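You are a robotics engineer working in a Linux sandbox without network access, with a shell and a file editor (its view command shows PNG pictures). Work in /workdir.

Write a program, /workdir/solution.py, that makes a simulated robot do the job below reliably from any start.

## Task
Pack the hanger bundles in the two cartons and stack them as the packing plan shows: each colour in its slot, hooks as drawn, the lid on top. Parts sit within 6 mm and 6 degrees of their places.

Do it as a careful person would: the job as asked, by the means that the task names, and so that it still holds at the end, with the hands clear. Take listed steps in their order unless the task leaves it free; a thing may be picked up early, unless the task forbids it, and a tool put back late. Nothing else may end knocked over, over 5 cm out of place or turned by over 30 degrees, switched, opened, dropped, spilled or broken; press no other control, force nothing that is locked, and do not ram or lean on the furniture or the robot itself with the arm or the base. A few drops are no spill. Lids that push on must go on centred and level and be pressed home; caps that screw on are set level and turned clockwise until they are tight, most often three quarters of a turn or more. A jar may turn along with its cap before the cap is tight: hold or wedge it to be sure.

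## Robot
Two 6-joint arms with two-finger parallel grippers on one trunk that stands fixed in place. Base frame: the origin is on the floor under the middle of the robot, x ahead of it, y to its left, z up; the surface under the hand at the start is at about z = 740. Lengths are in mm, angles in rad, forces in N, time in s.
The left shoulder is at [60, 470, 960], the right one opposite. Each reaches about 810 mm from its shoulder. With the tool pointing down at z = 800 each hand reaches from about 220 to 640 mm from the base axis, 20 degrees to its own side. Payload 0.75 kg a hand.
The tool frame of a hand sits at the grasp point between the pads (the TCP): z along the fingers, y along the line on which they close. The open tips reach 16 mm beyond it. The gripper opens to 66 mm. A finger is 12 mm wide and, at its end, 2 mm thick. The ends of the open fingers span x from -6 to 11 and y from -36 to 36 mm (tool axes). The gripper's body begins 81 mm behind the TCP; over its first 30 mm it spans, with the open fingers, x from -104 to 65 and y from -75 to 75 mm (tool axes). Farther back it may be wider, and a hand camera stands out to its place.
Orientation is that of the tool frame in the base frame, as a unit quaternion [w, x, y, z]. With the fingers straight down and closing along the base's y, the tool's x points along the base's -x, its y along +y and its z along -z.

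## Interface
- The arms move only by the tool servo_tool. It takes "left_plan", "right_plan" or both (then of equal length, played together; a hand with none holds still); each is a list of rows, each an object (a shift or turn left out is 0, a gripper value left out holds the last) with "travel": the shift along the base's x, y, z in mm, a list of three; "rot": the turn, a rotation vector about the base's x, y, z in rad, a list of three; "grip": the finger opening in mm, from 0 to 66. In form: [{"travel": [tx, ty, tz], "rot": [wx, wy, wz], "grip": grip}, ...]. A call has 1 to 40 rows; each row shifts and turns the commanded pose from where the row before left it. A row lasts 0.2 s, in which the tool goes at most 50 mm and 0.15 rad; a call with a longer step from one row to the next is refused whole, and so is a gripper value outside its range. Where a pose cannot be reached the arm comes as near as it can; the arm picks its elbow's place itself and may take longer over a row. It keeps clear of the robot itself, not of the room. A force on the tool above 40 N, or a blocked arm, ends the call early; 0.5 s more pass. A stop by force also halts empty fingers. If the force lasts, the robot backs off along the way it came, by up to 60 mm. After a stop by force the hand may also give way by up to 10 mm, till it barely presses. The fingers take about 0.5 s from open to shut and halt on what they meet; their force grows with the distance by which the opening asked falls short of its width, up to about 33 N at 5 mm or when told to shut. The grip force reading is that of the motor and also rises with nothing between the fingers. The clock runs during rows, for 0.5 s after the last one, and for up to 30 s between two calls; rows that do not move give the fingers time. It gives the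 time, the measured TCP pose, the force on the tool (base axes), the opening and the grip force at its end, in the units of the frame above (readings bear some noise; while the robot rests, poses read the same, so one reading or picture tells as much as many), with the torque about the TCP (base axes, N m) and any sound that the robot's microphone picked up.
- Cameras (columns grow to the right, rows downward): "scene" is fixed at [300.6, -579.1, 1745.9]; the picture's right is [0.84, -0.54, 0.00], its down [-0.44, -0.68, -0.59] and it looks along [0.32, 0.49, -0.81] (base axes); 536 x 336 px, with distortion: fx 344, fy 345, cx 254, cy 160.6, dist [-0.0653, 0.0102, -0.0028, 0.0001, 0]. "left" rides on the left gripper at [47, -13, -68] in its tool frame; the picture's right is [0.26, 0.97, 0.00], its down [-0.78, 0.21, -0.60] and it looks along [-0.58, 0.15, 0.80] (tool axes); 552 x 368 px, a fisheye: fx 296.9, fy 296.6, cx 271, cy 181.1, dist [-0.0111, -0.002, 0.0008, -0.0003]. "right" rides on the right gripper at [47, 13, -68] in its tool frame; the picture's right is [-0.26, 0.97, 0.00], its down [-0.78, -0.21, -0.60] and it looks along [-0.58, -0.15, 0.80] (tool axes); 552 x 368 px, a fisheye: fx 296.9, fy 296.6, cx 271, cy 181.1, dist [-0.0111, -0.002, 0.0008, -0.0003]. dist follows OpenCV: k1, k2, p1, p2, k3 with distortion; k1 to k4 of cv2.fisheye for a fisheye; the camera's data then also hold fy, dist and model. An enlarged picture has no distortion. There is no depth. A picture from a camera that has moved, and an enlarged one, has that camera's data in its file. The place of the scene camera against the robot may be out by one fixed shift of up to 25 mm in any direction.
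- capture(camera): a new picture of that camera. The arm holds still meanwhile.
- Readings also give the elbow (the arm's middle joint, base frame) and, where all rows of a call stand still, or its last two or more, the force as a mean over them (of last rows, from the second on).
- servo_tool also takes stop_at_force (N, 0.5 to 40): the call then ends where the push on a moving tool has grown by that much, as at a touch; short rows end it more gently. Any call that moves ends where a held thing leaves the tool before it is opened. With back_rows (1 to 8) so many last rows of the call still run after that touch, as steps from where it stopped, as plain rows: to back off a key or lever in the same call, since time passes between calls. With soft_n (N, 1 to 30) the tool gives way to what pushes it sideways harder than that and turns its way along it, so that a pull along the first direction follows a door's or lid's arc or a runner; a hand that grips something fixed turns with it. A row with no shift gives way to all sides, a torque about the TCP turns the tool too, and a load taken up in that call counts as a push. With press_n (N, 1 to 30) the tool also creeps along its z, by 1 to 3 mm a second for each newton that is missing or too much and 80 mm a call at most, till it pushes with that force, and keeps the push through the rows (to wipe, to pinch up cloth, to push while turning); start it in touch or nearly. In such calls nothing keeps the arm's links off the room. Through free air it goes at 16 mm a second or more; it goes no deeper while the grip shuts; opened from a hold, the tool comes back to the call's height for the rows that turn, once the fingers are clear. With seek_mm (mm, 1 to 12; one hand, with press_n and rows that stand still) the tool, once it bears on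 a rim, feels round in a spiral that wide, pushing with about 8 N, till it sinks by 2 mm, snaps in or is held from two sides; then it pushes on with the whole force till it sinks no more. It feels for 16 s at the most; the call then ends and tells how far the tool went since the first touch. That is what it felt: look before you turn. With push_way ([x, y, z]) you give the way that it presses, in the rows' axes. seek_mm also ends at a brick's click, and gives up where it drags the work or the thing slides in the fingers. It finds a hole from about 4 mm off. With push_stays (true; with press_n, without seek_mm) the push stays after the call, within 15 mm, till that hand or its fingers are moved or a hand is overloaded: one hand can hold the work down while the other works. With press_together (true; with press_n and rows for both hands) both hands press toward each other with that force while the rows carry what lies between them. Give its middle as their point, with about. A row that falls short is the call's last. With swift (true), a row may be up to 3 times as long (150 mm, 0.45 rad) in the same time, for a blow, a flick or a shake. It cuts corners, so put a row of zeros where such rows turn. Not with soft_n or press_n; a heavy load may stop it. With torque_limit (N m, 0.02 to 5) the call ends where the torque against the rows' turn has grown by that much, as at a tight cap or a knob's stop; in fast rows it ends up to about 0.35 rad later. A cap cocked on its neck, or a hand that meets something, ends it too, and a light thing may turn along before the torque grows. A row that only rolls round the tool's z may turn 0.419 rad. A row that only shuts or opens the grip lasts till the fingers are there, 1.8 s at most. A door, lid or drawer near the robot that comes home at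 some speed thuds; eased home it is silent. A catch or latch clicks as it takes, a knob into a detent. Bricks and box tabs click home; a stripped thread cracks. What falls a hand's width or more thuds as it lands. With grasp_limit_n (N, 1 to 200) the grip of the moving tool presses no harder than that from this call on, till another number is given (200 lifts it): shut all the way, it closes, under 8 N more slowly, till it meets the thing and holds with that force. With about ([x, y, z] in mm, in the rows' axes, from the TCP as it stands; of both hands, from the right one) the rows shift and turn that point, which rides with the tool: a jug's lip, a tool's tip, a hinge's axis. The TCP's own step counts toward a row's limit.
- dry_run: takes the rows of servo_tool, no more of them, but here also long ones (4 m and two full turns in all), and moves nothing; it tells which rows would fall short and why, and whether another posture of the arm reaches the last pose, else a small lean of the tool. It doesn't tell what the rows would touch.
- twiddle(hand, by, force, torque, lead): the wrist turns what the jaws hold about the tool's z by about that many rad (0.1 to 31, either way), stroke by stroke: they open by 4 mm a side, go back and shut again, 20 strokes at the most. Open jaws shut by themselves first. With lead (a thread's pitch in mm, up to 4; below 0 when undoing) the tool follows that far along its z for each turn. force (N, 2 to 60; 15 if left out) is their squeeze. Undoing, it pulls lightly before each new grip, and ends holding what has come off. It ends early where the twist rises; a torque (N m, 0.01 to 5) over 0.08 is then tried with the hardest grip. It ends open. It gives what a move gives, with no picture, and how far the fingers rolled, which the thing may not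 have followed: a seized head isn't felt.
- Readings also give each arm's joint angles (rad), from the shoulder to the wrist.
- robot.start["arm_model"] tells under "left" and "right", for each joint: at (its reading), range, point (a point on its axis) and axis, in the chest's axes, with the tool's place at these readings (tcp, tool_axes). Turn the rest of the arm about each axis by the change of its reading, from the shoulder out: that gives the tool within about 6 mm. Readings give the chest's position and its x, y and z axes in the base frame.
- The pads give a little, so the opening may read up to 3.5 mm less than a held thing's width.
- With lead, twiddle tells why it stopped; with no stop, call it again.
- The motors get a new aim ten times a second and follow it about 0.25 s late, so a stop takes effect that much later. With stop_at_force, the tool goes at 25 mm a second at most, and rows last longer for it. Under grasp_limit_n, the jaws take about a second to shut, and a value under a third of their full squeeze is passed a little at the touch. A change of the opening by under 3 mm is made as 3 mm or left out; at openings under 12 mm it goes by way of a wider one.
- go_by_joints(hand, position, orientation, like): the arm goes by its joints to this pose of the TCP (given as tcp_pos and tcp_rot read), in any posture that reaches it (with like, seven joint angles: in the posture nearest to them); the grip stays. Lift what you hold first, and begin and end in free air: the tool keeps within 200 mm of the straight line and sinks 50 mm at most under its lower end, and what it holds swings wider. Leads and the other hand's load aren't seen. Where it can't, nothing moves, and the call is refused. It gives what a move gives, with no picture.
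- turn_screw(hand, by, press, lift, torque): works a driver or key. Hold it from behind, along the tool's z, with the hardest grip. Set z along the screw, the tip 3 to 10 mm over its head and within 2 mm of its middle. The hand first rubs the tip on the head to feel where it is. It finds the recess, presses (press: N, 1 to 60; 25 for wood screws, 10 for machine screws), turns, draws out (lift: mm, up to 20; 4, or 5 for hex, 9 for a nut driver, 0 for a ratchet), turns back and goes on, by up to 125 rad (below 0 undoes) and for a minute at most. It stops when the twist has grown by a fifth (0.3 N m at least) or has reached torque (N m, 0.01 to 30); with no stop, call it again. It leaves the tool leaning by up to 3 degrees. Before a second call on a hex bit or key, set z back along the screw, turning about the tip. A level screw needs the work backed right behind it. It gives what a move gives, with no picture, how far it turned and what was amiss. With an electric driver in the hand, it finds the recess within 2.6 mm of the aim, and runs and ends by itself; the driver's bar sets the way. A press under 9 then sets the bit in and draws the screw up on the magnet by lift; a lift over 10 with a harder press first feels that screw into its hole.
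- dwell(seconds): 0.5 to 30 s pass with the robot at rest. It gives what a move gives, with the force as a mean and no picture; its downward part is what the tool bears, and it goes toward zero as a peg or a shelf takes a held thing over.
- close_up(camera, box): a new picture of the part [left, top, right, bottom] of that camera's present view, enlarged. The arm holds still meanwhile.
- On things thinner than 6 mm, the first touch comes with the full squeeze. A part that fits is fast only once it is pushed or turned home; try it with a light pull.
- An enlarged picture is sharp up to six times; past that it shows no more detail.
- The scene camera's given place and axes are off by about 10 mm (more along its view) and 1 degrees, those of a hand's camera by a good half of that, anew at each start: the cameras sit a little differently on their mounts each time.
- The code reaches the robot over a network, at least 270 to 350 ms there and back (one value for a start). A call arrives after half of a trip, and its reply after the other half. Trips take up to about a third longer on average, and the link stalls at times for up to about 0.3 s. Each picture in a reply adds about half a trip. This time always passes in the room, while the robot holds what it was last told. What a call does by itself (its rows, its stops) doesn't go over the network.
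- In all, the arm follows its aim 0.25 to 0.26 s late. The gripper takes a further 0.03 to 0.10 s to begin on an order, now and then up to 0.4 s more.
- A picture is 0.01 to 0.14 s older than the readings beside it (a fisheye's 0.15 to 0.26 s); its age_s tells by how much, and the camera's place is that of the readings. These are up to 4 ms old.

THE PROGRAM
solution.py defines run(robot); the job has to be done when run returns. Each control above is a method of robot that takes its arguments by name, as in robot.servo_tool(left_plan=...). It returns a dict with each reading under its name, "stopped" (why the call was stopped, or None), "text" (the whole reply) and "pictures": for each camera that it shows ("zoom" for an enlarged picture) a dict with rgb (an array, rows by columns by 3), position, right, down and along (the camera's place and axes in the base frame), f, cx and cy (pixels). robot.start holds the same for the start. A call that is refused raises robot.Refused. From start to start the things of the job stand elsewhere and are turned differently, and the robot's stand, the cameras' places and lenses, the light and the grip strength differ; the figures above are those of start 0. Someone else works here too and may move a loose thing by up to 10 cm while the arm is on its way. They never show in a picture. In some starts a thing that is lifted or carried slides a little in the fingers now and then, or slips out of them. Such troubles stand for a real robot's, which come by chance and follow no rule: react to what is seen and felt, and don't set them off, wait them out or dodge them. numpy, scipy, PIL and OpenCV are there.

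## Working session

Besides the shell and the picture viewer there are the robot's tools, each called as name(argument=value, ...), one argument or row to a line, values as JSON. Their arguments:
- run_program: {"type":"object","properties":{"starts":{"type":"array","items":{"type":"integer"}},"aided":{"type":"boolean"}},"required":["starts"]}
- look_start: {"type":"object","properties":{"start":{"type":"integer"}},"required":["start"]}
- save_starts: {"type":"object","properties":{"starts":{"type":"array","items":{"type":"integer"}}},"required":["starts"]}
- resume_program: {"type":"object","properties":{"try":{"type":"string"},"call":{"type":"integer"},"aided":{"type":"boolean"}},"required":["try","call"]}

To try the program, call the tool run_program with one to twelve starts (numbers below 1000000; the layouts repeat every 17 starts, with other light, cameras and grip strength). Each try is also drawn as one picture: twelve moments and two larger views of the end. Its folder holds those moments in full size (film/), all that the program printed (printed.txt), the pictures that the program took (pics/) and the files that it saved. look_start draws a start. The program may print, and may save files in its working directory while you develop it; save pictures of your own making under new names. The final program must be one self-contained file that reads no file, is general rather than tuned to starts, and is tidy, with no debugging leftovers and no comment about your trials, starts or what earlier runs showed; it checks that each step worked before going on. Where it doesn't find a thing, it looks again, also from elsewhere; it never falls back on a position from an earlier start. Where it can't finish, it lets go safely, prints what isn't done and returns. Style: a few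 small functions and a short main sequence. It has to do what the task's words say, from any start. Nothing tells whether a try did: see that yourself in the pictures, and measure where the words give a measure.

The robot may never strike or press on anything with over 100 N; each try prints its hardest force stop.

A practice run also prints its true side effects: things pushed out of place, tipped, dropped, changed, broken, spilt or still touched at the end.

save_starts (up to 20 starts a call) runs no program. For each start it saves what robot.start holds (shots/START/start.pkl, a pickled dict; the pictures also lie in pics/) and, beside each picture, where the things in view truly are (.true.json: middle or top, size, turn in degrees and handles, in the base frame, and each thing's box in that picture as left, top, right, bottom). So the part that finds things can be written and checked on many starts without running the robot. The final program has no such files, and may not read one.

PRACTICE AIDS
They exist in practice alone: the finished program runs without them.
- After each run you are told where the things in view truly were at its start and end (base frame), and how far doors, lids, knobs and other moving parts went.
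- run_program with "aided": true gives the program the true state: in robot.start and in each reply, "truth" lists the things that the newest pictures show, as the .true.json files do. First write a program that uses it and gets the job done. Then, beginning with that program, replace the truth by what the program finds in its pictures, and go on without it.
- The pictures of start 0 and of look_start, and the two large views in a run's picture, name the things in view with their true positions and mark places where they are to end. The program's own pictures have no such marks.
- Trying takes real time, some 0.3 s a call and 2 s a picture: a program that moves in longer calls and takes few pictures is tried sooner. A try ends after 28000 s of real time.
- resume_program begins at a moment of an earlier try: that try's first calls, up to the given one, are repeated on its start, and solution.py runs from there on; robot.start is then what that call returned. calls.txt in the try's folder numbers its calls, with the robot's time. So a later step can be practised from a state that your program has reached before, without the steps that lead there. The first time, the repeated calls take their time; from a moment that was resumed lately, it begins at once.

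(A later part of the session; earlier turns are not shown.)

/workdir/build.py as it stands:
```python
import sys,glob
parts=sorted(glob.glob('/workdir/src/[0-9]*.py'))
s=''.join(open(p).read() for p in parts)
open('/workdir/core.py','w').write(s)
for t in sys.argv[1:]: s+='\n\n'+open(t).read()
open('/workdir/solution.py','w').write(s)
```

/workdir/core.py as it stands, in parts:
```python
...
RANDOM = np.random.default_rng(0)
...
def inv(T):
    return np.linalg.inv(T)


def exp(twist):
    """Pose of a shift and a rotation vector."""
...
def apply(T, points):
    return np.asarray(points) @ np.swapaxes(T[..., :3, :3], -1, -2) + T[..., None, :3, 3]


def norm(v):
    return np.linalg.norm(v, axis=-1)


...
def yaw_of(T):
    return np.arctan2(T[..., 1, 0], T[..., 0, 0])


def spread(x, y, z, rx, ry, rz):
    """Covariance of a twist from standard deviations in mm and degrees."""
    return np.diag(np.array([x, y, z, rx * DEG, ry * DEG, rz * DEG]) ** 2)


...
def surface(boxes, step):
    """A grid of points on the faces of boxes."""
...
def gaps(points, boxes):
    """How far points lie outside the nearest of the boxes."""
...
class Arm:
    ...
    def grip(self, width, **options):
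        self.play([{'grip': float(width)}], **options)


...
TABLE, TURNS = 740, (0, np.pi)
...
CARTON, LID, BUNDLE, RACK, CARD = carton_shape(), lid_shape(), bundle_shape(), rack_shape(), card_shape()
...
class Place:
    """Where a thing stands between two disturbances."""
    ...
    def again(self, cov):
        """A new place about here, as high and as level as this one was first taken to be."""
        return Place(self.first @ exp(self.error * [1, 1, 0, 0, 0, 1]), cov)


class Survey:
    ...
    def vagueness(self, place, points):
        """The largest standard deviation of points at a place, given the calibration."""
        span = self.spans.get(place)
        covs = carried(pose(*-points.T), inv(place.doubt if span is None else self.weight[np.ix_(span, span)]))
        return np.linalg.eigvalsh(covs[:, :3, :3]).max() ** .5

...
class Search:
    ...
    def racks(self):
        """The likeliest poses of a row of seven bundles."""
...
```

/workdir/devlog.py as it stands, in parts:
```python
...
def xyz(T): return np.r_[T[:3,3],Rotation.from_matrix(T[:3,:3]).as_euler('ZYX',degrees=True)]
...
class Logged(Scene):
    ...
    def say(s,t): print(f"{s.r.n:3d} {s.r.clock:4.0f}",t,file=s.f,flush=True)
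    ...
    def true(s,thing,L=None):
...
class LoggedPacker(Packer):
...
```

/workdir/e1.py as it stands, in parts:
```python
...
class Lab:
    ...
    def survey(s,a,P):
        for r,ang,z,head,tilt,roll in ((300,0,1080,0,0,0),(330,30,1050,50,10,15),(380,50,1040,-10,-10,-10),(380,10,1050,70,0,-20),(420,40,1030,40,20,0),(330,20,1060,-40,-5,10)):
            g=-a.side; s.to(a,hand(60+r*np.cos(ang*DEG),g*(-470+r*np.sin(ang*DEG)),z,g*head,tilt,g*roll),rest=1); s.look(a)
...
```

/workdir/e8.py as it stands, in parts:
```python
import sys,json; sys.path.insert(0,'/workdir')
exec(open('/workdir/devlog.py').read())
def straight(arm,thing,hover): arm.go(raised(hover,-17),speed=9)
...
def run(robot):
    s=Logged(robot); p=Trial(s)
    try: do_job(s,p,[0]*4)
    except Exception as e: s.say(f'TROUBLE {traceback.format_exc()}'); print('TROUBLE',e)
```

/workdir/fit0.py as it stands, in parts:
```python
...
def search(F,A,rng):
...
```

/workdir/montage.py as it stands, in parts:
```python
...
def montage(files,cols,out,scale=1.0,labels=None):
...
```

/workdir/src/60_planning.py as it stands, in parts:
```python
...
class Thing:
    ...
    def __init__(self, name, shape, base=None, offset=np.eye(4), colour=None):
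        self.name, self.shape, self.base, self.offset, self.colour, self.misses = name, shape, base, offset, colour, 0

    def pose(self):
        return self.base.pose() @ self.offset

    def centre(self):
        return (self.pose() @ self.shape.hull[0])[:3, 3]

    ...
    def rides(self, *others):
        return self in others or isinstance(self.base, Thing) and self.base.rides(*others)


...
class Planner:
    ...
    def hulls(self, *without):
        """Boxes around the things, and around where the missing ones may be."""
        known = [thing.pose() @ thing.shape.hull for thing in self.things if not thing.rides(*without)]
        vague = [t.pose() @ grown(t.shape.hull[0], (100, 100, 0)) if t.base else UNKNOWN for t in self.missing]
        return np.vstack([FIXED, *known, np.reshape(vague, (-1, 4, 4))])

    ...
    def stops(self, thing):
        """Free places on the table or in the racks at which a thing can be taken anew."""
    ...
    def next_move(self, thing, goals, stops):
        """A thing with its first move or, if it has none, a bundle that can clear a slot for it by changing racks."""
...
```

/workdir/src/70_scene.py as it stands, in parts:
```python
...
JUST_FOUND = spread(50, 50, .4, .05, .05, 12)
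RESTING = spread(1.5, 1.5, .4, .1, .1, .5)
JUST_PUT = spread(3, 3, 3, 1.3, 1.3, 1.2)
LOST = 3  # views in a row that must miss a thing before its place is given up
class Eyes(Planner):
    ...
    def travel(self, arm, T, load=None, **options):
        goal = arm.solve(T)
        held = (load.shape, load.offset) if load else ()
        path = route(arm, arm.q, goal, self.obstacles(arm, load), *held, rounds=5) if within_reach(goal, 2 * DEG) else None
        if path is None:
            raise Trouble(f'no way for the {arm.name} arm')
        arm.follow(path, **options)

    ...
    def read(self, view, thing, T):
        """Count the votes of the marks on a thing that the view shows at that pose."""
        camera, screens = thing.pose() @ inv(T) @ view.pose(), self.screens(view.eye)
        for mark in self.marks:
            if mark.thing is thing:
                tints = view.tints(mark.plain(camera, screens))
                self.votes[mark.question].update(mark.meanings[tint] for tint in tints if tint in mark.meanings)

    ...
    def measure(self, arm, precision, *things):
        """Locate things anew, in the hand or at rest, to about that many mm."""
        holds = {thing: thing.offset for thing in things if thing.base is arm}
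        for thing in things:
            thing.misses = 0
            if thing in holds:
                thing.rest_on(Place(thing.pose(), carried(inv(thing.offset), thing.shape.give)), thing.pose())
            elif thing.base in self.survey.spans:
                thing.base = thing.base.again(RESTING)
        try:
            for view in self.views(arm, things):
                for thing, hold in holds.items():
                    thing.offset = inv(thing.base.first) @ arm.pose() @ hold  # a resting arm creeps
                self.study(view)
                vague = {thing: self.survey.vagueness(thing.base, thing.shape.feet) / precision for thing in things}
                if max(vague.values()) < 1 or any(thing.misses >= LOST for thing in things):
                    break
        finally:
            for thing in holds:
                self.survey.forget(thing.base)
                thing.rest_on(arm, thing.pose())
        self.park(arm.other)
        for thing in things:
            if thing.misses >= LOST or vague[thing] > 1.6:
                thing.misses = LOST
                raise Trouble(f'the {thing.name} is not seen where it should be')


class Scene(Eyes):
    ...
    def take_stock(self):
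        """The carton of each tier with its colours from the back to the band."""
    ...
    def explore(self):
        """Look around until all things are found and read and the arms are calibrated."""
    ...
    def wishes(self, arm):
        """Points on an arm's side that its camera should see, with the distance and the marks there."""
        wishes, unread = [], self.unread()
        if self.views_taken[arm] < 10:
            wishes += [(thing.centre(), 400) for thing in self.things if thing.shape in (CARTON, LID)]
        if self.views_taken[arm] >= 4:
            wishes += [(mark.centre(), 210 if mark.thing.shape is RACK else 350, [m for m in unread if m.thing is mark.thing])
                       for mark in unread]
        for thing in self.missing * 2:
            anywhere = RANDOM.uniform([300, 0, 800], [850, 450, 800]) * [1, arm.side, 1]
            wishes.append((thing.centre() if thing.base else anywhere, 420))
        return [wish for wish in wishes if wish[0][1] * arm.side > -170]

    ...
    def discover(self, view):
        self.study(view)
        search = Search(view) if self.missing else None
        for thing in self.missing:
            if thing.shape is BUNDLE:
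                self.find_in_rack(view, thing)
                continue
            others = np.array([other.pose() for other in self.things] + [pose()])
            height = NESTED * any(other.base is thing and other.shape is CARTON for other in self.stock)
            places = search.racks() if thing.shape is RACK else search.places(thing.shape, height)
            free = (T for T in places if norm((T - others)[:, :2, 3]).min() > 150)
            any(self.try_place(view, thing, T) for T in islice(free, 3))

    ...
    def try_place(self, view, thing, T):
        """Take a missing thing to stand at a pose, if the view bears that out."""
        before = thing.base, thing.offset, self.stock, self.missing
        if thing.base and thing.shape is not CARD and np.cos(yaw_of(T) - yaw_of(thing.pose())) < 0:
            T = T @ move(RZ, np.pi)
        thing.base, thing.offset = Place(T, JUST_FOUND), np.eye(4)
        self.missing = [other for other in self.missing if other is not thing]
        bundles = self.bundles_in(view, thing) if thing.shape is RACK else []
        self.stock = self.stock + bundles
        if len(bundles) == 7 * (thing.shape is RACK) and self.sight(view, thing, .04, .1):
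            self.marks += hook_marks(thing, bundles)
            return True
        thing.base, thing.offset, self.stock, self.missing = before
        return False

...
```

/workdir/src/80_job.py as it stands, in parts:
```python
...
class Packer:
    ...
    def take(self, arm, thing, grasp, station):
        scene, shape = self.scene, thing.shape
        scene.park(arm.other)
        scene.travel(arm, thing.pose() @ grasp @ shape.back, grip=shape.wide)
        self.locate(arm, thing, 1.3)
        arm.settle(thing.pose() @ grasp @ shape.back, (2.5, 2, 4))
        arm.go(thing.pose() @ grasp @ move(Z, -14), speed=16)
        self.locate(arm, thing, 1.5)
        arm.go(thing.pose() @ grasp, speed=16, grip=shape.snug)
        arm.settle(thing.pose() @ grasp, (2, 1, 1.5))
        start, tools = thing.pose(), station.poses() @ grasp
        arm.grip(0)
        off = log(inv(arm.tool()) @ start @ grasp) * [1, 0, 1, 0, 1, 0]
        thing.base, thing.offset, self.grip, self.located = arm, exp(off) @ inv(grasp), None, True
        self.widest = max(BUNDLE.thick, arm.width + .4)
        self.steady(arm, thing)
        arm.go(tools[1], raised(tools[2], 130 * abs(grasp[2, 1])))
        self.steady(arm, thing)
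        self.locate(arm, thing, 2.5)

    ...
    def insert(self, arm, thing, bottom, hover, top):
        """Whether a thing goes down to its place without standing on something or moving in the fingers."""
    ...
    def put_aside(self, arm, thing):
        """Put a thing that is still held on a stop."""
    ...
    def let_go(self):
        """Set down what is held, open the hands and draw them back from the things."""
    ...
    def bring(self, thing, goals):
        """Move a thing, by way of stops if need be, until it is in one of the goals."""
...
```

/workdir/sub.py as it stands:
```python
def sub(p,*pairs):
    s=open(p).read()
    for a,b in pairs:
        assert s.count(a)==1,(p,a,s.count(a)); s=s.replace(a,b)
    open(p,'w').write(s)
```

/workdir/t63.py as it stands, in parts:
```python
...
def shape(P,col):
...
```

View /workdir/runs/028_start117/film.png

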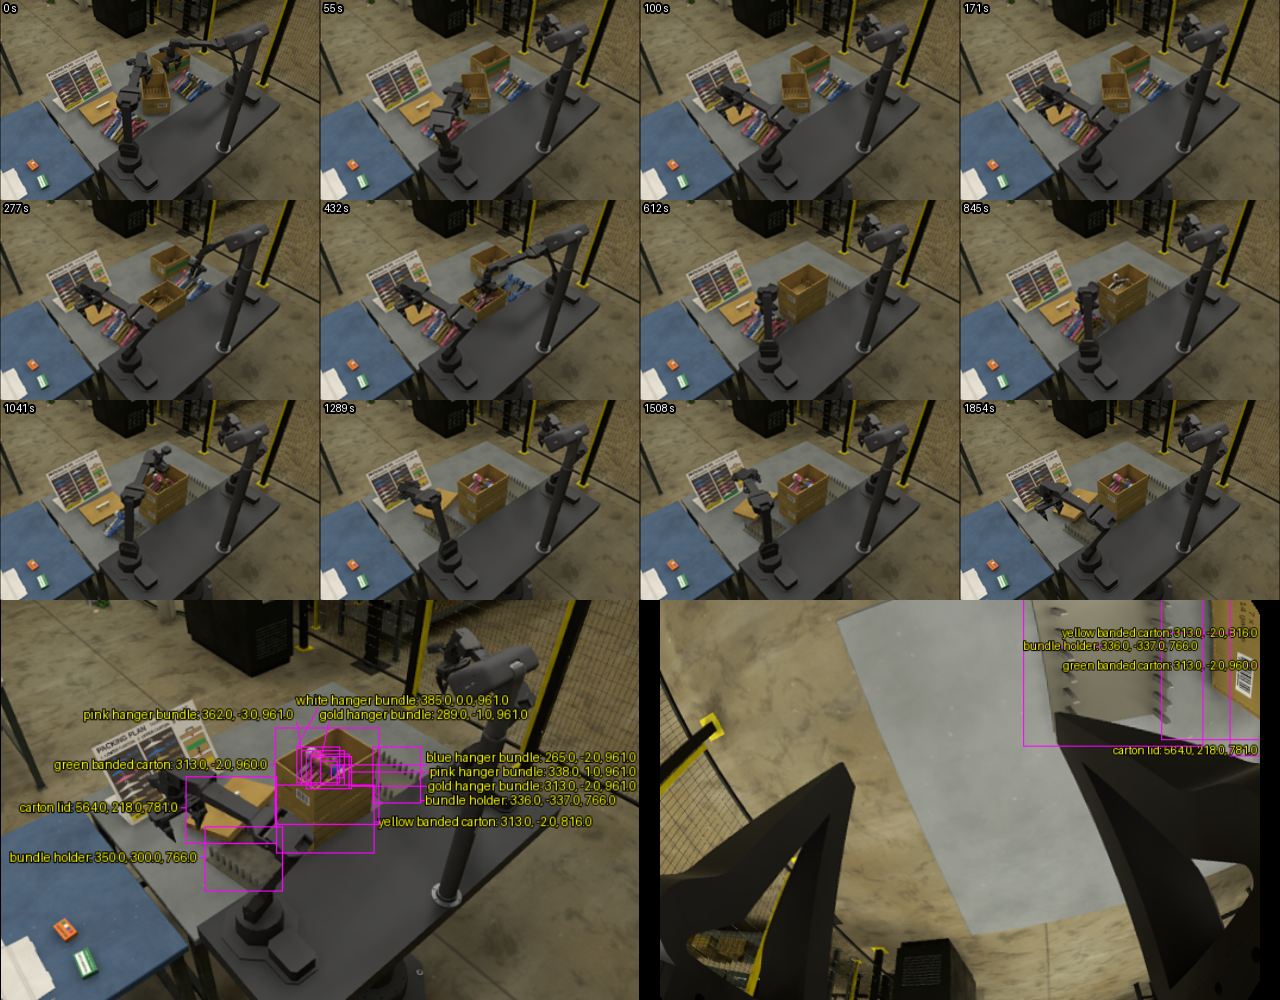

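```bash
cd /workdir; grep -n -v -E 'servo_tool$|capture$|close_up$' runs/028_start117/calls.txt | cut -c1-220 | head; cat > calls.py <<'EOF'
"""map calls of an unlogged run to its pictures"""
import glob,sys
def pictures(d):
    files=[p for p in sorted(glob.glob(d+'/pics/*.png'),key=lambda p:int(p.split('/')[-1].split('_')[0])) if '/000_' not in p]; out={}
    for l in open(d+'/calls.txt'):
        w=l.split()
        if w[0].isdigit() and w[3] in('capture','close_up'): out[int(w[0])]=(float(w[1]),files.pop(0))
    assert not files; return out
if __name__=='__main__':
    from montage import montage
    P=pictures(sys.argv[1]); a,b,*st=map(int,sys.argv[2:]); N=[n for n in P if a<=n<=b][::st[0] if st else 1]
    montage([P[n][1] for n in N],4,'v/a.png',.62,[f'{n} {P[n][0]:.0f}s' for n in N]); print(N)
EOF
python3 calls.py runs/028_start117 560 829 8
```

```text
[560, 572, 584, 596, 608, 621, 633, 645, 657, 669, 681, 693, 705, 717, 729, 741, 757, 769, 781, 793, 807, 823]
```

View /workdir/v/a.png

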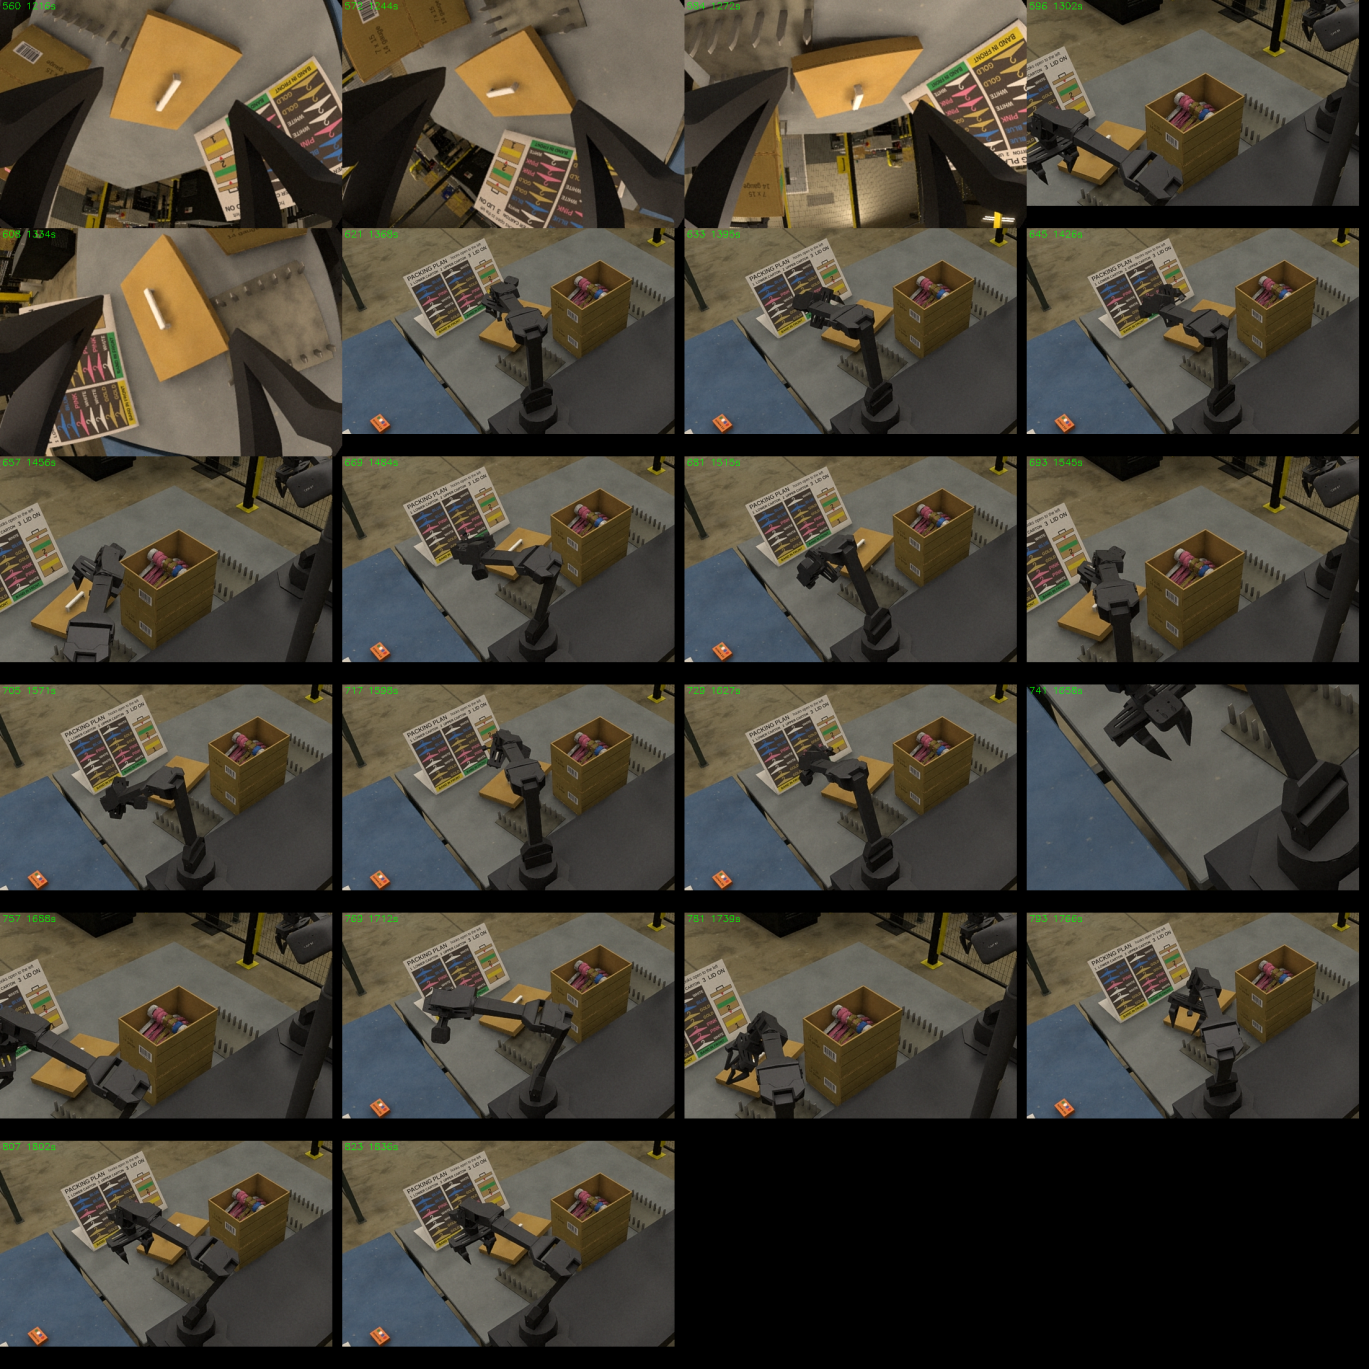

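```bash
cd /workdir && sed -n 525,562p runs/028_start117/calls.txt | awk '{printf "%s:%s:%s  ", $1,$2,substr($4,1,3)}'; echo; python3 calls.py runs/028_start117 532 556; grep -h -B3 -A1 'left the tool' runs/0{1,2}*/log.txt | grep -E 'ASIDE' | sed 's/the commanded pose.*one//' | cut -c1-200
```

```text
525:1139.0:cap  526:1145.4:ser  527:1145.7:cap  528:1148.2:ser  529:1148.6:cap  530:1150.2:ser  531:1151.5:ser  532:1153.0:ser  533:1153.3:cap  534:1154.2:cap  535:1154.9:clo  536:1159.7:ser  537:1161.2:ser  538:1163.1:ser  539:1166.5:ser  540:1166.8:clo  541:1168.0:clo  542:1173.2:ser  543:1173.5:cap  544:1181.4:ser  545:1181.8:cap  546:1182.4:clo  547:1186.9:ser  548:1187.3:cap  549:1191.6:ser  550:1195.5:ser  551:1195.9:clo  552:1197.2:clo  553:1202.2:ser  554:1202.6:cap  555:1203.8:clo  556:1207.3:ser  557:1207.7:cap  558:1208.8:clo  559:1215.5:ser  560:1215.9:cap  561:1217.2:clo  562:1223.5:ser  
[533, 534, 535, 540, 541, 543, 545, 546, 548, 551, 552, 554, 555]
1087 2012 !!! ASIDE the right arm was stopped: stopped in row 11 (right hand): the held thing left the tool;  err [93.7 6.2 -175.7] yaw 9.5 tilt 0/1.2 low 740/914
 67  176 !!! ASIDE the left arm was stopped: stopped in row 6 (left hand): the held thing left the tool;  err [-22.7 -3.9 -52.9] yaw 12.4 tilt 0/0.4 low 740/792
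686 1266 !!! ASIDE the left arm was stopped: stopped in row 5 (left hand): the held thing left the tool;  err [-3.9 -5.8 -48.0] yaw 6.3 tilt 0/0.5 low 740/786
 65  154 !!! ASIDE the left arm was stopped: stopped in row 3 (left hand): the held thing left the tool;  err [-1.8 0.5 -44.0] yaw 0.3 tilt 0/0.9 low 740/782
```

View /workdir/v/a.png

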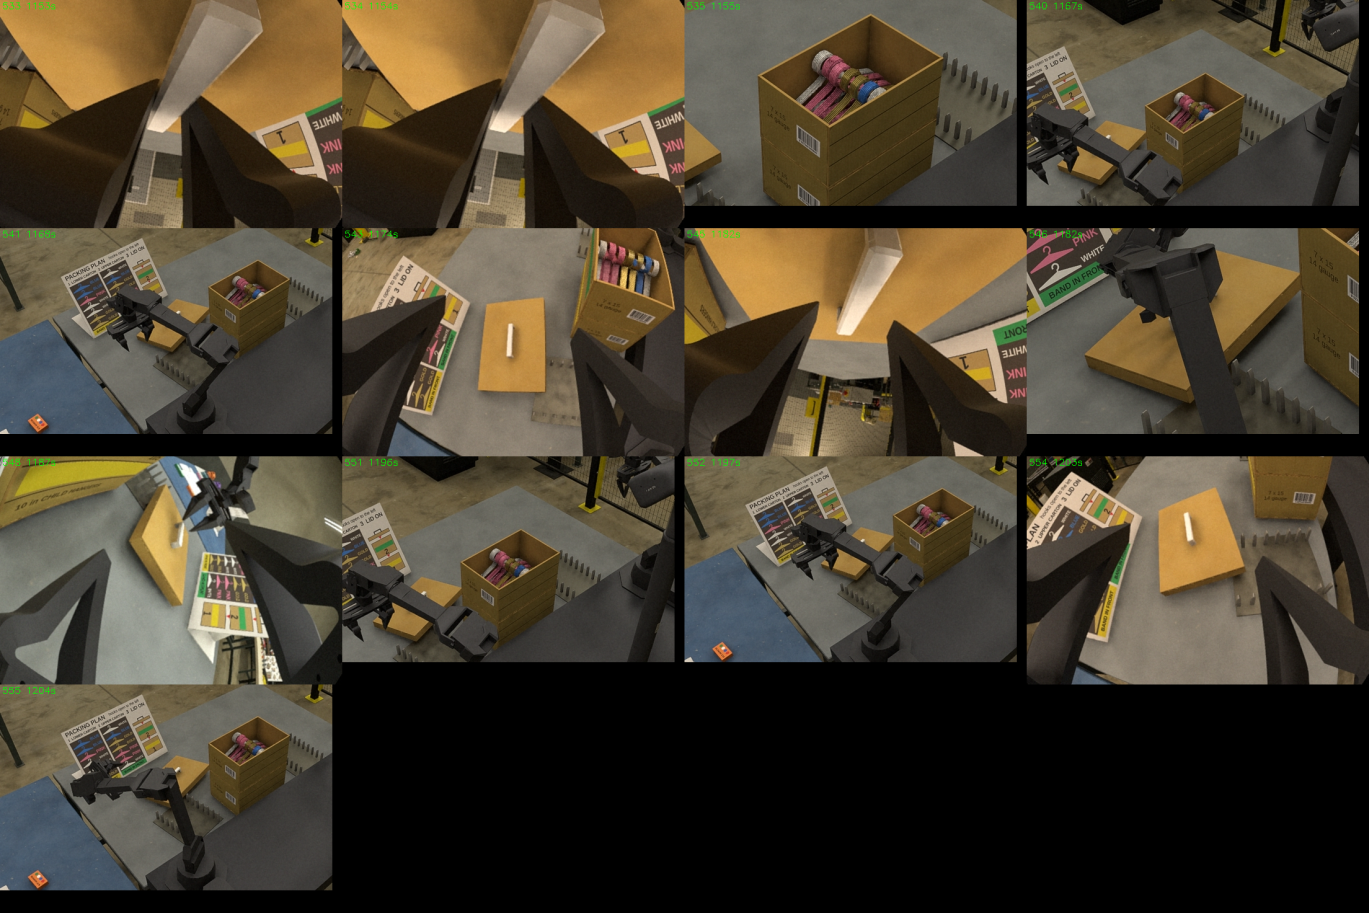

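```bash
cd /workdir && export OMP_NUM_THREADS=1 && cp -r src src_b && cat > /tmp/ed.py <<'EOF'
from sub import sub
sub('src/60_planning.py',
("""        self.name, self.shape, self.base, self.offset, self.colour, self.misses = name, shape, base, offset, colour, 0
""","""        self.name, self.shape, self.base, self.offset, self.colour = name, shape, base, offset, colour
        self.misses, self.fallen = 0, False
"""))
sub('src/70_scene.py',
("""RESTING = spread(""","""ASKEW = spread(0, 0, 40, 25, 25, 0)  # what has fallen may lie on something
RESTING = spread("""),
("""                thing.base = thing.base.again(RESTING)
""","""                thing.base = Place(thing.base.pose(), JUST_PUT) if thing.fallen else thing.base.again(RESTING)
"""),
("""        for thing in self.missing * 2:
""","""        wishes += [(thing.centre(), 350) for thing in self.things
                   if thing.fallen and self.survey.vagueness(thing.base, thing.shape.feet) > 1.2]
        for thing in self.missing * 2:
"""),
("""            places = search.racks() if thing.shape is RACK else search.places(thing.shape, height)
            free = (T for T in places if norm((T - others)[:, :2, 3]).min() > 150)
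""","""            height, apart = (RANDOM.choice((0, 0, 20, 45)), 80) if thing.fallen else (height, 150)
            places = search.racks() if thing.shape is RACK else search.places(thing.shape, height)
            free = (T for T in places if norm((T - others)[:, :2, 3]).min() > apart)
"""),
("""Place(T, JUST_FOUND), np.eye(4)""","""Place(T, JUST_FOUND + ASKEW * thing.fallen), np.eye(4)"""))
sub('src/80_job.py',
("""        thing.base, thing.offset, self.grip, self.located = arm, exp(off) @ inv(grasp), None, True
        self.widest = max(BUNDLE.thick, arm.width + .4)
""","""        thing.base, thing.offset, thing.fallen = arm, exp(off) @ inv(grasp), False
        self.grip, self.located, self.widest = None, True, max(BUNDLE.thick, arm.width + .4)
"""),
("""                    thing.misses = LOST
            if arm.width""","""                    thing.misses, thing.fallen = LOST, thing.shape is not BUNDLE
            if arm.width"""))
EOF
PYTHONPATH=. python3 /tmp/ed.py; cat > e9.py <<'EOF'
import sys; sys.path.insert(0,'/workdir')
exec(open('/workdir/devlog.py').read())
def drop(s,p,thing,onto):
    R=np.random.default_rng(s.r.n)
    x,y=thing.pose()[:2,3]; moved,arm,grasp,(start,*_)=s.next_move(thing,s.stops(thing),[])
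    p.take(arm,thing,grasp,start)
    spots=R.normal([x,y,yaw_of(thing.pose())],[110,110,.4],(4000,3)); foot=surface(thing.shape.hull[:1]@np.diag([1,1,1e-3,1]),20)*[1,1,0]
    P=apply(pose(spots[:,0],spots[:,1],TABLE+20,spots[:,2]),foot)
    low=[t for t in s.things if t.rides(*onto)]; H=np.vstack([t.pose()@t.shape.hull for t in low])
    over=(gaps(P,H)<-4).mean(1); ok=(over>.03)&(over<.16)&(gaps(P,s.hulls(thing,*onto)).min(1)>25)&((P[...,:2]>s.table[0]-10)&(P[...,:2]<s.table[1]+10)).all((1,2))
    for sp in spots[ok][:30]:
        for h in (70,100):
            T=pose(sp[0],sp[1],TABLE+h,sp[2])
            if gaps(apply(T,thing.shape.points),s.hulls(thing)).min()>0:
                try: s.travel(arm,T@inv(thing.offset),thing,speed=28)
                except Trouble: continue
                arm.grip(40); s.say(f'DROPPED {thing.name} from {xyz(T)}'); p.let_go(); return True
    s.say('no drop'); p.put_aside(arm,thing); p.let_go()
def run(robot):
    s=Logged(robot); p=LoggedPacker(s)
    try:
        s.take_stock(); lower,upper=s.cartons
        for thing,onto in ((s.lid,s.racks),(lower,[s.lid]),(s.lid,s.racks),(lower,[s.lid]+s.racks)):
            try:
                s.explore()
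                if not drop(s,p,thing,onto): continue
            except Trouble as t: s.say(f'drop failed {t}'); p.let_go(); continue
            s.explore(); s.say(f'FOUND {thing.name} {xyz(thing.pose())} {s.true(thing)[1]}')
            p.bring(thing,s.stops(thing)[:40]); s.say(f'RECOVERED {s.true(thing)[1]}')
        s.say('DONE'); print('done')
    except Exception as e: s.say(f'TROUBLE {traceback.format_exc()}'); print('TROUBLE',e)
EOF
python3 build.py e9.py; python3 -c "import solution"
```

```text
(no output)
```

run_program(
  starts=[32,36,40],
  aided=true,
)

```text
start 32: the program ran to its end; ended at 349 s after 186 calls; force stops 0; side effects: none; picture: runs/029_start32/film.png
truly, at the start (base frame, mm): yellow banded carton middle [424.0, -28.0, 816.0], turned -36.0 degrees; green banded carton middle [626.0, -378.0, 816.0], turned -92.0 degrees; carton lid middle [597.0, 305.0, 765.0], turned -91.0 degrees; gold hanger bundle middle [307.0, -337.0, 808.0], turned -90.0 degrees; gold hanger bundle middle [321.0, 295.0, 808.0], turned -80.0 degrees; white hanger bundle middle [394.0, -337.0, 808.0], turned -90.0 degrees; white hanger bundle middle [407.0, 310.0, 808.0], turned 100.0 degrees; pink hanger bundle middle [264.0, 285.0, 808.0], turned -80.0 degrees; blue hanger bundle middle [249.0, -337.0, 808.0], turned -90.0 degrees; blue hanger bundle middle [365.0, -337.0, 808.0], turned -90.0 degrees; white hanger bundle middle [350.0, 300.0, 808.0], turned -80.0 degrees; pink hanger bundle middle [423.0, -336.0, 808.0], turned -90.0 degrees; pink hanger bundle middle [435.0, 315.0, 808.0], turned -80.0 degrees; gold hanger bundle middle [292.0, 290.0, 808.0], turned 100.0 degrees; gold hanger bundle middle [336.0, -337.0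, 808.0], turned 90.0 degrees; blue hanger bundle middle [378.0, 305.0, 808.0], turned -80.0 degrees
truly, at the end (base frame, mm): yellow banded carton middle [415.0, -16.0, 816.0], turned -25.0 degrees; green banded carton middle [626.0, -378.0, 816.0], turned -92.0 degrees; carton lid middle [598.0, 361.0, 765.0], turned -64.0 degrees; gold hanger bundle middle [307.0, -337.0, 808.0], turned -90.0 degrees; gold hanger bundle middle [321.0, 295.0, 808.0], turned -80.0 degrees; white hanger bundle middle [394.0, -337.0, 808.0], turned -90.0 degrees; white hanger bundle middle [407.0, 310.0, 808.0], turned 100.0 degrees; pink hanger bundle middle [264.0, 285.0, 808.0], turned -80.0 degrees; blue hanger bundle middle [249.0, -337.0, 808.0], turned -90.0 degrees; blue hanger bundle middle [365.0, -337.0, 808.0], turned -90.0 degrees; white hanger bundle middle [350.0, 300.0, 808.0], turned -80.0 degrees; pink hanger bundle middle [423.0, -336.0, 808.0], turned -90.0 degrees; pink hanger bundle middle [435.0, 315.0, 808.0], turned -80.0 degrees; gold hanger bundle middle [292.0, 290.0, 808.0], turned 100.0 degrees; gold hanger bundle middle [336.0, -337.0, 808.0], turned 90.0 degrees; blue hanger bundle middle [378.0, 305.0, 808.0], turned -80.0 degrees
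done

start 36: the program ran to its end; ended at 251 s after 137 calls; force stops 0; side effects: none; picture: runs/029_start36/film.png
truly, at the start (base frame, mm): yellow banded carton middle [460.0, 22.0, 816.0], turned 168.0 degrees; green banded carton middle [752.0, -280.0, 816.0], turned 154.0 degrees; carton lid middle [589.0, 387.0, 765.0], turned -91.0 degrees; gold hanger bundle middle [352.0, -293.0, 808.0], turned -90.0 degrees; gold hanger bundle middle [311.0, 397.0, 808.0], turned -82.0 degrees; white hanger bundle middle [439.0, -294.0, 808.0], turned -90.0 degrees; white hanger bundle middle [397.0, 410.0, 808.0], turned 98.0 degrees; pink hanger bundle middle [253.0, 388.0, 808.0], turned -82.0 degrees; blue hanger bundle middle [294.0, -293.0, 808.0], turned -90.0 degrees; blue hanger bundle middle [410.0, -293.0, 808.0], turned -90.0 degrees; white hanger bundle middle [339.0, 401.0, 808.0], turned -82.0 degrees; pink hanger bundle middle [468.0, -294.0, 808.0], turned -90.0 degrees; pink hanger bundle middle [426.0, 414.0, 808.0], turned -82.0 degrees; gold hanger bundle middle [282.0, 393.0, 808.0], turned 98.0 degrees; gold hanger bundle middle [381.0, -293.0, 808.0], turned 90.0 degrees; blue hanger bundle middle [368.0, 406.0, 808.0], turned -82.0 degrees
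truly, at the end (base frame, mm): yellow banded carton middle [375.0, 44.0, 816.0], turned 147.0 degrees; green banded carton middle [752.0, -280.0, 816.0], turned 154.0 degrees; carton lid middle [590.0, 370.0, 765.0], turned -73.0 degrees; gold hanger bundle middle [352.0, -293.0, 808.0], turned -90.0 degrees; gold hanger bundle middle [311.0, 397.0, 808.0], turned -82.0 degrees; white hanger bundle middle [439.0, -294.0, 808.0], turned -90.0 degrees; white hanger bundle middle [397.0, 410.0, 808.0], turned 98.0 degrees; pink hanger bundle middle [253.0, 388.0, 808.0], turned -82.0 degrees; blue hanger bundle middle [294.0, -293.0, 808.0], turned -90.0 degrees; blue hanger bundle middle [410.0, -293.0, 808.0], turned -90.0 degrees; white hanger bundle middle [339.0, 401.0, 808.0], turned -82.0 degrees; pink hanger bundle middle [468.0, -294.0, 808.0], turned -90.0 degrees; pink hanger bundle middle [426.0, 414.0, 808.0], turned -82.0 degrees; gold hanger bundle middle [282.0, 393.0, 808.0], turned 98.0 degrees; gold hanger bundle middle [381.0, -293.0, 808.0], turned 90.0 degrees; blue hanger bundle middle [368.0, 406.0, 808.0], turned -82.0 degrees
done

start 40: the program ran to its end; ended at 226 s after 112 calls; force stops 0; side effects: none; picture: runs/029_start40/film.png
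truly, at the start (base frame, mm): yellow banded carton middle [537.0, 116.0, 816.0], turned -14.0 degrees; green banded carton middle [755.0, -236.0, 816.0], turned -59.0 degrees; carton lid middle [705.0, 433.0, 765.0], turned -91.0 degrees; gold hanger bundle middle [409.0, -195.0, 808.0], turned -96.0 degrees; gold hanger bundle middle [428.0, 415.0, 808.0], turned -97.0 degrees; white hanger bundle middle [495.0, -205.0, 808.0], turned -96.0 degrees; white hanger bundle middle [514.0, 404.0, 808.0], turned 83.0 degrees; pink hanger bundle middle [370.0, 422.0, 808.0], turned -97.0 degrees; blue hanger bundle middle [351.0, -189.0, 808.0], turned -96.0 degrees; blue hanger bundle middle [466.0, -202.0, 808.0], turned -96.0 degrees; white hanger bundle middle [456.0, 411.0, 808.0], turned -97.0 degrees; pink hanger bundle middle [524.0, -208.0, 808.0], turned -96.0 degrees; pink hanger bundle middle [543.0, 400.0, 808.0], turned -97.0 degrees; gold hanger bundle middle [399.0, 418.0, 808.0], turned 83.0 degrees; gold hanger bundle middle [438.0, -198.0, 808.0], turned 84.0 degrees; blue hanger bundle middle [485.0, 407.0, 808.0], turned -97.0 degrees
truly, at the end (base frame, mm): yellow banded carton middle [509.0, 102.0, 816.0], turned -79.0 degrees; green banded carton middle [755.0, -236.0, 816.0], turned -59.0 degrees; carton lid middle [705.0, 433.0, 765.0], turned -91.0 degrees; gold hanger bundle middle [409.0, -195.0, 808.0], turned -96.0 degrees; gold hanger bundle middle [428.0, 415.0, 808.0], turned -97.0 degrees; white hanger bundle middle [495.0, -205.0, 808.0], turned -96.0 degrees; white hanger bundle middle [514.0, 404.0, 808.0], turned 83.0 degrees; pink hanger bundle middle [370.0, 422.0, 808.0], turned -97.0 degrees; blue hanger bundle middle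 [351.0, -189.0, 808.0], turned -96.0 degrees; blue hanger bundle middle [466.0, -202.0, 808.0], turned -96.0 degrees; white hanger bundle middle [456.0, 411.0, 808.0], turned -97.0 degrees; pink hanger bundle middle [524.0, -208.0, 808.0], turned -96.0 degrees; pink hanger bundle middle [543.0, 400.0, 808.0], turned -97.0 degrees; gold hanger bundle middle [399.0, 418.0, 808.0], turned 83.0 degrees; gold hanger bundle middle [438.0, -198.0, 808.0], turned 84.0 degrees; blue hanger bundle middle [485.0, 407.0, 808.0], turned -97.0 degrees
done
```

```bash
cd /workdir && for s in 32 36 40; do echo == $s; sed -n '/SURVEY/,$p' runs/029_start$s/log.txt | grep -E 'DROP|drop|FOUND|RECOVERED|!!|try|DONE|TROUBLE' | cut -c1-190; done
```

```text
== 32
102  246 no drop
102  246 !!! ASIDE None err [-1.1 -0.4 0.7] yaw -0.0 tilt 1/0.7 low 768/767
115  262 !!! RECOVER None widths [33.0, 65.9]
126  274 no drop
126  274 !!! ASIDE None err [-0.9 2.3 -1.2] yaw -0.1 tilt 2/1.3 low 765/767
142  292 !!! RECOVER None widths [26.5, 65.9]
150  304 no drop
150  304 !!! ASIDE None err [-0.5 -0.9 0.0] yaw -0.4 tilt 0/0.3 low 770/770
159  317 !!! RECOVER None widths [33.0, 65.9]
170  330 no drop
170  330 !!! ASIDE None err [-0.6 2.8 -0.7] yaw 0.4 tilt 2/1.7 low 763/764
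186  348 !!! RECOVER None widths [26.5, 65.9]
186  348 DONE
== 36
 66  153 no drop
 66  153 !!! ASIDE None err [-0.4 -0.4 0.8] yaw 0.4 tilt 1/0.4 low 777/777
 80  170 !!! RECOVER None widths [32.9, 66.1]
 91  184 no drop
 91  184 !!! ASIDE None err [-1.0 -3.4 -0.7] yaw 0.6 tilt 1/1.4 low 769/769
102  198 !!! RECOVER None widths [25.5, 66.1]
116  217 no drop
116  217 !!! ASIDE None err [0.5 -0.1 0.9] yaw 0.8 tilt 1/0.4 low 769/768
129  234 !!! RECOVER None widths [32.9, 66.1]
137  251   before |l v[2.1] |s -low 0.03/9! v[3.6] |r -low 0.11/39!! v[6.2] |r -low 0.13/50!!! v[10.8]
137  251 drop failed the lower carton is not seen where it should be
137  251 !!! RECOVER the lower carton is not seen where it should be widths [30.1, 66.1]
137  251 DONE
== 40
 60  157 !! no way for lid
 60  157 drop failed no way to move the lid
 60  157 !!! RECOVER no way to move the lid widths [66.0, 66.0]
 72  174 no drop
 72  174 !!! ASIDE None err [1.2 -1.1 -0.2] yaw -0.3 tilt 2/1.6 low 768/768
 85  191 !!! RECOVER None widths [25.6, 66.0]
 85  191 !! no way for lid
 85  191 drop failed no way to move the lid
 85  191 !!! RECOVER no way to move the lid widths [25.6, 66.0]
 99  208 no drop
 99  208 !!! ASIDE None err [-0.4 0.4 1.4] yaw -0.4 tilt 2/1.7 low 836/835
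112  224 !!! RECOVER None widths [25.6, 66.0]
112  224 DONE
```

```bash
cd /workdir && sed -i 's/(gaps(P,s.hulls(thing,\*onto)).min(1)>25)/(gaps(P+[0,0,30],s.hulls(thing,*onto)).min(1)>25)/; s/TABLE+20,spots/TABLE+14,spots/' e9.py && python3 build.py e9.py
```

```text
(no output)
```

run_program(
  starts=[32,36],
  aided=true,
)

```text
start 32: the program ran to its end; ended at 388 s after 210 calls; force stops 0; side effects: none; picture: runs/030_start32/film.png
truly, at the start (base frame, mm): yellow banded carton middle [424.0, -28.0, 816.0], turned -36.0 degrees; green banded carton middle [626.0, -378.0, 816.0], turned -92.0 degrees; carton lid middle [597.0, 305.0, 765.0], turned -91.0 degrees; gold hanger bundle middle [307.0, -337.0, 808.0], turned -90.0 degrees; gold hanger bundle middle [321.0, 295.0, 808.0], turned -80.0 degrees; white hanger bundle middle [394.0, -337.0, 808.0], turned -90.0 degrees; white hanger bundle middle [407.0, 310.0, 808.0], turned 100.0 degrees; pink hanger bundle middle [264.0, 285.0, 808.0], turned -80.0 degrees; blue hanger bundle middle [249.0, -337.0, 808.0], turned -90.0 degrees; blue hanger bundle middle [365.0, -337.0, 808.0], turned -90.0 degrees; white hanger bundle middle [350.0, 300.0, 808.0], turned -80.0 degrees; pink hanger bundle middle [423.0, -336.0, 808.0], turned -90.0 degrees; pink hanger bundle middle [435.0, 315.0, 808.0], turned -80.0 degrees; gold hanger bundle middle [292.0, 290.0, 808.0], turned 100.0 degrees; gold hanger bundle middle [336.0, -337.0, 808.0], turned 90.0 degrees; blue hanger bundle middle [378.0, 305.0, 808.0], turned -80.0 degrees
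truly, at the end (base frame, mm): yellow banded carton middle [529.0, 1.0, 816.0], turned -81.0 degrees; green banded carton middle [626.0, -378.0, 816.0], turned -92.0 degrees; carton lid middle [581.0, 419.0, 765.0], turned -90.0 degrees; gold hanger bundle middle [307.0, -337.0, 808.0], turned -90.0 degrees; gold hanger bundle middle [321.0, 295.0, 808.0], turned -80.0 degrees; white hanger bundle middle [394.0, -337.0, 808.0], turned -90.0 degrees; white hanger bundle middle [407.0, 310.0, 808.0], turned 100.0 degrees; pink hanger bundle middle [264.0, 285.0, 808.0], turned -80.0 degrees; blue hanger bundle middle [249.0, -337.0, 808.0], turned -90.0 degrees; blue hanger bundle middle [365.0, -337.0, 808.0], turned -90.0 degrees; white hanger bundle middle [350.0, 300.0, 808.0], turned -80.0 degrees; pink hanger bundle middle [423.0, -336.0, 808.0], turned -90.0 degrees; pink hanger bundle middle [434.0, 315.0, 808.0], turned -80.0 degrees; gold hanger bundle middle [292.0, 290.0, 808.0], turned 100.0 degrees; gold hanger bundle middle [336.0, -337.0, 808.0], turned 90.0 degrees; blue hanger bundle middle [378.0, 305.0, 808.0], turned -80.0 degrees
done

start 36: the program ran to its end; ended at 555 s after 277 calls; force stops 0; side effects: none; picture: runs/030_start36/film.png
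truly, at the start (base frame, mm): yellow banded carton middle [460.0, 22.0, 816.0], turned 168.0 degrees; green banded carton middle [752.0, -280.0, 816.0], turned 154.0 degrees; carton lid middle [589.0, 387.0, 765.0], turned -91.0 degrees; gold hanger bundle middle [352.0, -293.0, 808.0], turned -90.0 degrees; gold hanger bundle middle [311.0, 397.0, 808.0], turned -82.0 degrees; white hanger bundle middle [439.0, -294.0, 808.0], turned -90.0 degrees; white hanger bundle middle [397.0, 410.0, 808.0], turned 98.0 degrees; pink hanger bundle middle [253.0, 388.0, 808.0], turned -82.0 degrees; blue hanger bundle middle [294.0, -293.0, 808.0], turned -90.0 degrees; blue hanger bundle middle [410.0, -293.0, 808.0], turned -90.0 degrees; white hanger bundle middle [339.0, 401.0, 808.0], turned -82.0 degrees; pink hanger bundle middle [468.0, -294.0, 808.0], turned -90.0 degrees; pink hanger bundle middle [426.0, 414.0, 808.0], turned -82.0 degrees; gold hanger bundle middle [282.0, 393.0, 808.0], turned 98.0 degrees; gold hanger bundle middle [381.0, -293.0, 808.0], turned 90.0 degrees; blue hanger bundle middle [368.0, 406.0, 808.0], turned -82.0 degrees
truly, at the end (base frame, mm): yellow banded carton middle [547.0, 61.0, 816.0], turned 166.0 degrees; green banded carton middle [752.0, -280.0, 816.0], turned 154.0 degrees; carton lid middle [583.0, 337.0, 765.0], turned -91.0 degrees; gold hanger bundle middle [352.0, -293.0, 808.0], turned -90.0 degrees; gold hanger bundle middle [311.0, 397.0, 808.0], turned -82.0 degrees; white hanger bundle middle [439.0, -294.0, 808.0], turned -90.0 degrees; white hanger bundle middle [397.0, 410.0, 808.0], turned 98.0 degrees; pink hanger bundle middle [253.0, 388.0, 808.0], turned -82.0 degrees; blue hanger bundle middle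 [294.0, -293.0, 808.0], turned -90.0 degrees; blue hanger bundle middle [410.0, -293.0, 808.0], turned -90.0 degrees; white hanger bundle middle [339.0, 401.0, 808.0], turned -82.0 degrees; pink hanger bundle middle [468.0, -294.0, 808.0], turned -90.0 degrees; pink hanger bundle middle [424.0, 414.0, 808.0], turned -82.0 degrees; gold hanger bundle middle [282.0, 393.0, 808.0], turned 98.0 degrees; gold hanger bundle middle [381.0, -293.0, 808.0], turned 90.0 degrees; blue hanger bundle middle [368.0, 406.0, 808.0], turned -82.0 degrees
done
```

```bash
cd /workdir && for s in 32 36; do echo == $s; sed -n '/SURVEY/,$p' runs/030_start$s/log.txt | grep -E 'DROP|drop|FOUND|RECOVERED|!!|try|DONE|TROUBLE' | cut -c1-170; done
```

```text
== 32
 74  180 DROPPED lid from [541.4 369.7 840.   97.1   0.    0. ]
 74  180 !!! RECOVER None widths [40.0, 65.9]
 75  182 !!! lose lid
 77  186     try lid [542.8 361.3 769.6  95.7]  +lid 1.00/207
 80  191 FOUND lid [540.3 366.4 762.   95.8  -0.   13.3] err [0.0 0.8 0.6] yaw -0.5 tilt 13/13.3 low 740/739
 98  215 RECOVERED err [-0.5 -0.7 0.3] yaw 0.2 tilt 0/0.0 low 740/740
109  229 no drop
109  229 !!! ASIDE None err [-0.7 2.3 -1.5] yaw 0.4 tilt 2/1.7 low 763/765
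124  249 !!! RECOVER None widths [25.5, 65.9]
135  269 DROPPED lid from [548.4 331.9 840.   96.9   0.    0. ]
135  269 !!! RECOVER None widths [40.0, 65.9]
136  271 !!! lose lid
138  274     try lid [552.8 322.9 777.8  95. ]  +lid 1.00/218
141  280 FOUND lid [549.9 329.8 765.9  95.1   0.   15.6] err [-0.2 0.2 -0.0] yaw 0.2 tilt 16/15.6 low 740/739
161  308 RECOVERED err [0.0 -0.1 0.6] yaw -0.3 tilt 0/0.0 low 740/739
173  329 DROPPED lower carton from [588.1 136.4 840.  -66.2   0.    0. ]
173  329 !!! RECOVER None widths [40.5, 65.9]
174  331 !!! lose lower carton
176  335     try lower carton [587.2 116.6 761.4 -67.3]  +low 0.93/353
179  340 FOUND lower carton [591.  124.  753.1 -67.4   6.1  -0.1] err [0.0 0.4 1.4] yaw -0.3 tilt 6/6.1 low 739/738
210  387 RECOVERED err [-0.5 0.4 0.3] yaw 0.3 tilt 0/0.1 low 740/740
210  387 DONE
== 36
 82  199 DROPPED lid from [546.3 294.9 840.   96.2   0.    0. ]
 82  199 !!! RECOVER None widths [39.9, 66.1]
 83  201 !!! lose lid
 85  205     try lid [510. 320. 785.  85.]  -lid 0.29/136
 85  205     try lid [510. 270. 785.  90.]  -lid 0.68/153
 85  205     try lid [485. 325. 785.  85.]  -lid 0.61/134
 86  205     try lid [341.8 575.9 739.5 180. ]  +lid 0.75/125
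 96  231 !!! lose lid
 97  231     |l -lid 0.15/44! |l -lid 0.15/35!! |l -lid 0.40/77!! |l -lid 0.46/72!! |l -lid 0.35/46!!! |s
 97  231     try lid [342.  577.2 738.8 179.9]  +lid 0.76/125
113  273 !!! lose lid
114  273     |l |l |l |l |l |l -lid 0.01/1! |l -lid 0.16/39!! |l -lid 0.19/77!!! |s
114  273     try lid [544.7 296.  763.7  98.3]  +lid 0.98/165
116  278 FOUND lid [544.  297.7 761.   98.1   0.1  12.8] err [-0.0 -0.4 0.7] yaw -0.4 tilt 13/12.8 low 740/739
143  330 RECOVERED err [0.3 0.6 0.2] yaw -0.3 tilt 0/0.0 low 740/740
157  351 DROPPED lower carton from [561.3  95.2 810.  170.4   0.    0. ]
157  351 !!! RECOVER None widths [39.5, 66.1]
158  352 !!! lose lower carton
160  357     try lower carton [561.9  85.5 757.4 171.5]  +low 0.93/351
163  362 FOUND lower carton [564.9  88.4 753.6 171.4  -0.1  -9.4] err [-1.0 -1.3 0.2] yaw 0.4 tilt 10/9.4 low 738/739
189  396 RECOVERED err [-0.6 -0.5 -0.1] yaw 0.4 tilt 0/0.1 low 740/740
199  412 DROPPED lid from [ 544.6  354.8  840.  -114.2    0.     0. ]
199  412 !!! RECOVER None widths [39.9, 66.1]
200  414 !!! lose lid
202  419     try lid [ 548.6  355.3  759.6 -114. ]  +lid 0.99/199
205  423 FOUND lid [ 549.4  349.7  763.8 -113.8   -0.1  -14.4] err [-0.1 0.2 0.0] yaw -0.4 tilt 14/14.4 low 740/739
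229  466 RECOVERED err [0.8 -0.4 0.3] yaw 0.3 tilt 0/0.0 low 740/740
243  489 DROPPED lower carton from [565.   87.7 810.  151.3   0.    0. ]
243  489 !!! RECOVER None widths [39.5, 66.1]
244  491 !!! lose lower carton
246  495     try lower carton [340. 215. 740.  90.]  -low 0.25/96
246  495     try lower carton [562.4  93.2 755.6 152.5]  +low 0.92/343
249  501 FOUND lower carton [562.   91.8 754.9 152.5  -2.8  -5.7] err [-0.5 -0.2 -0.4] yaw 0.2 tilt 6/6.4 low 739/739
277  553 RECOVERED err [-0.7 -2.5 -0.2] yaw 0.2 tilt 0/0.1 low 740/740
277  553 DONE
```

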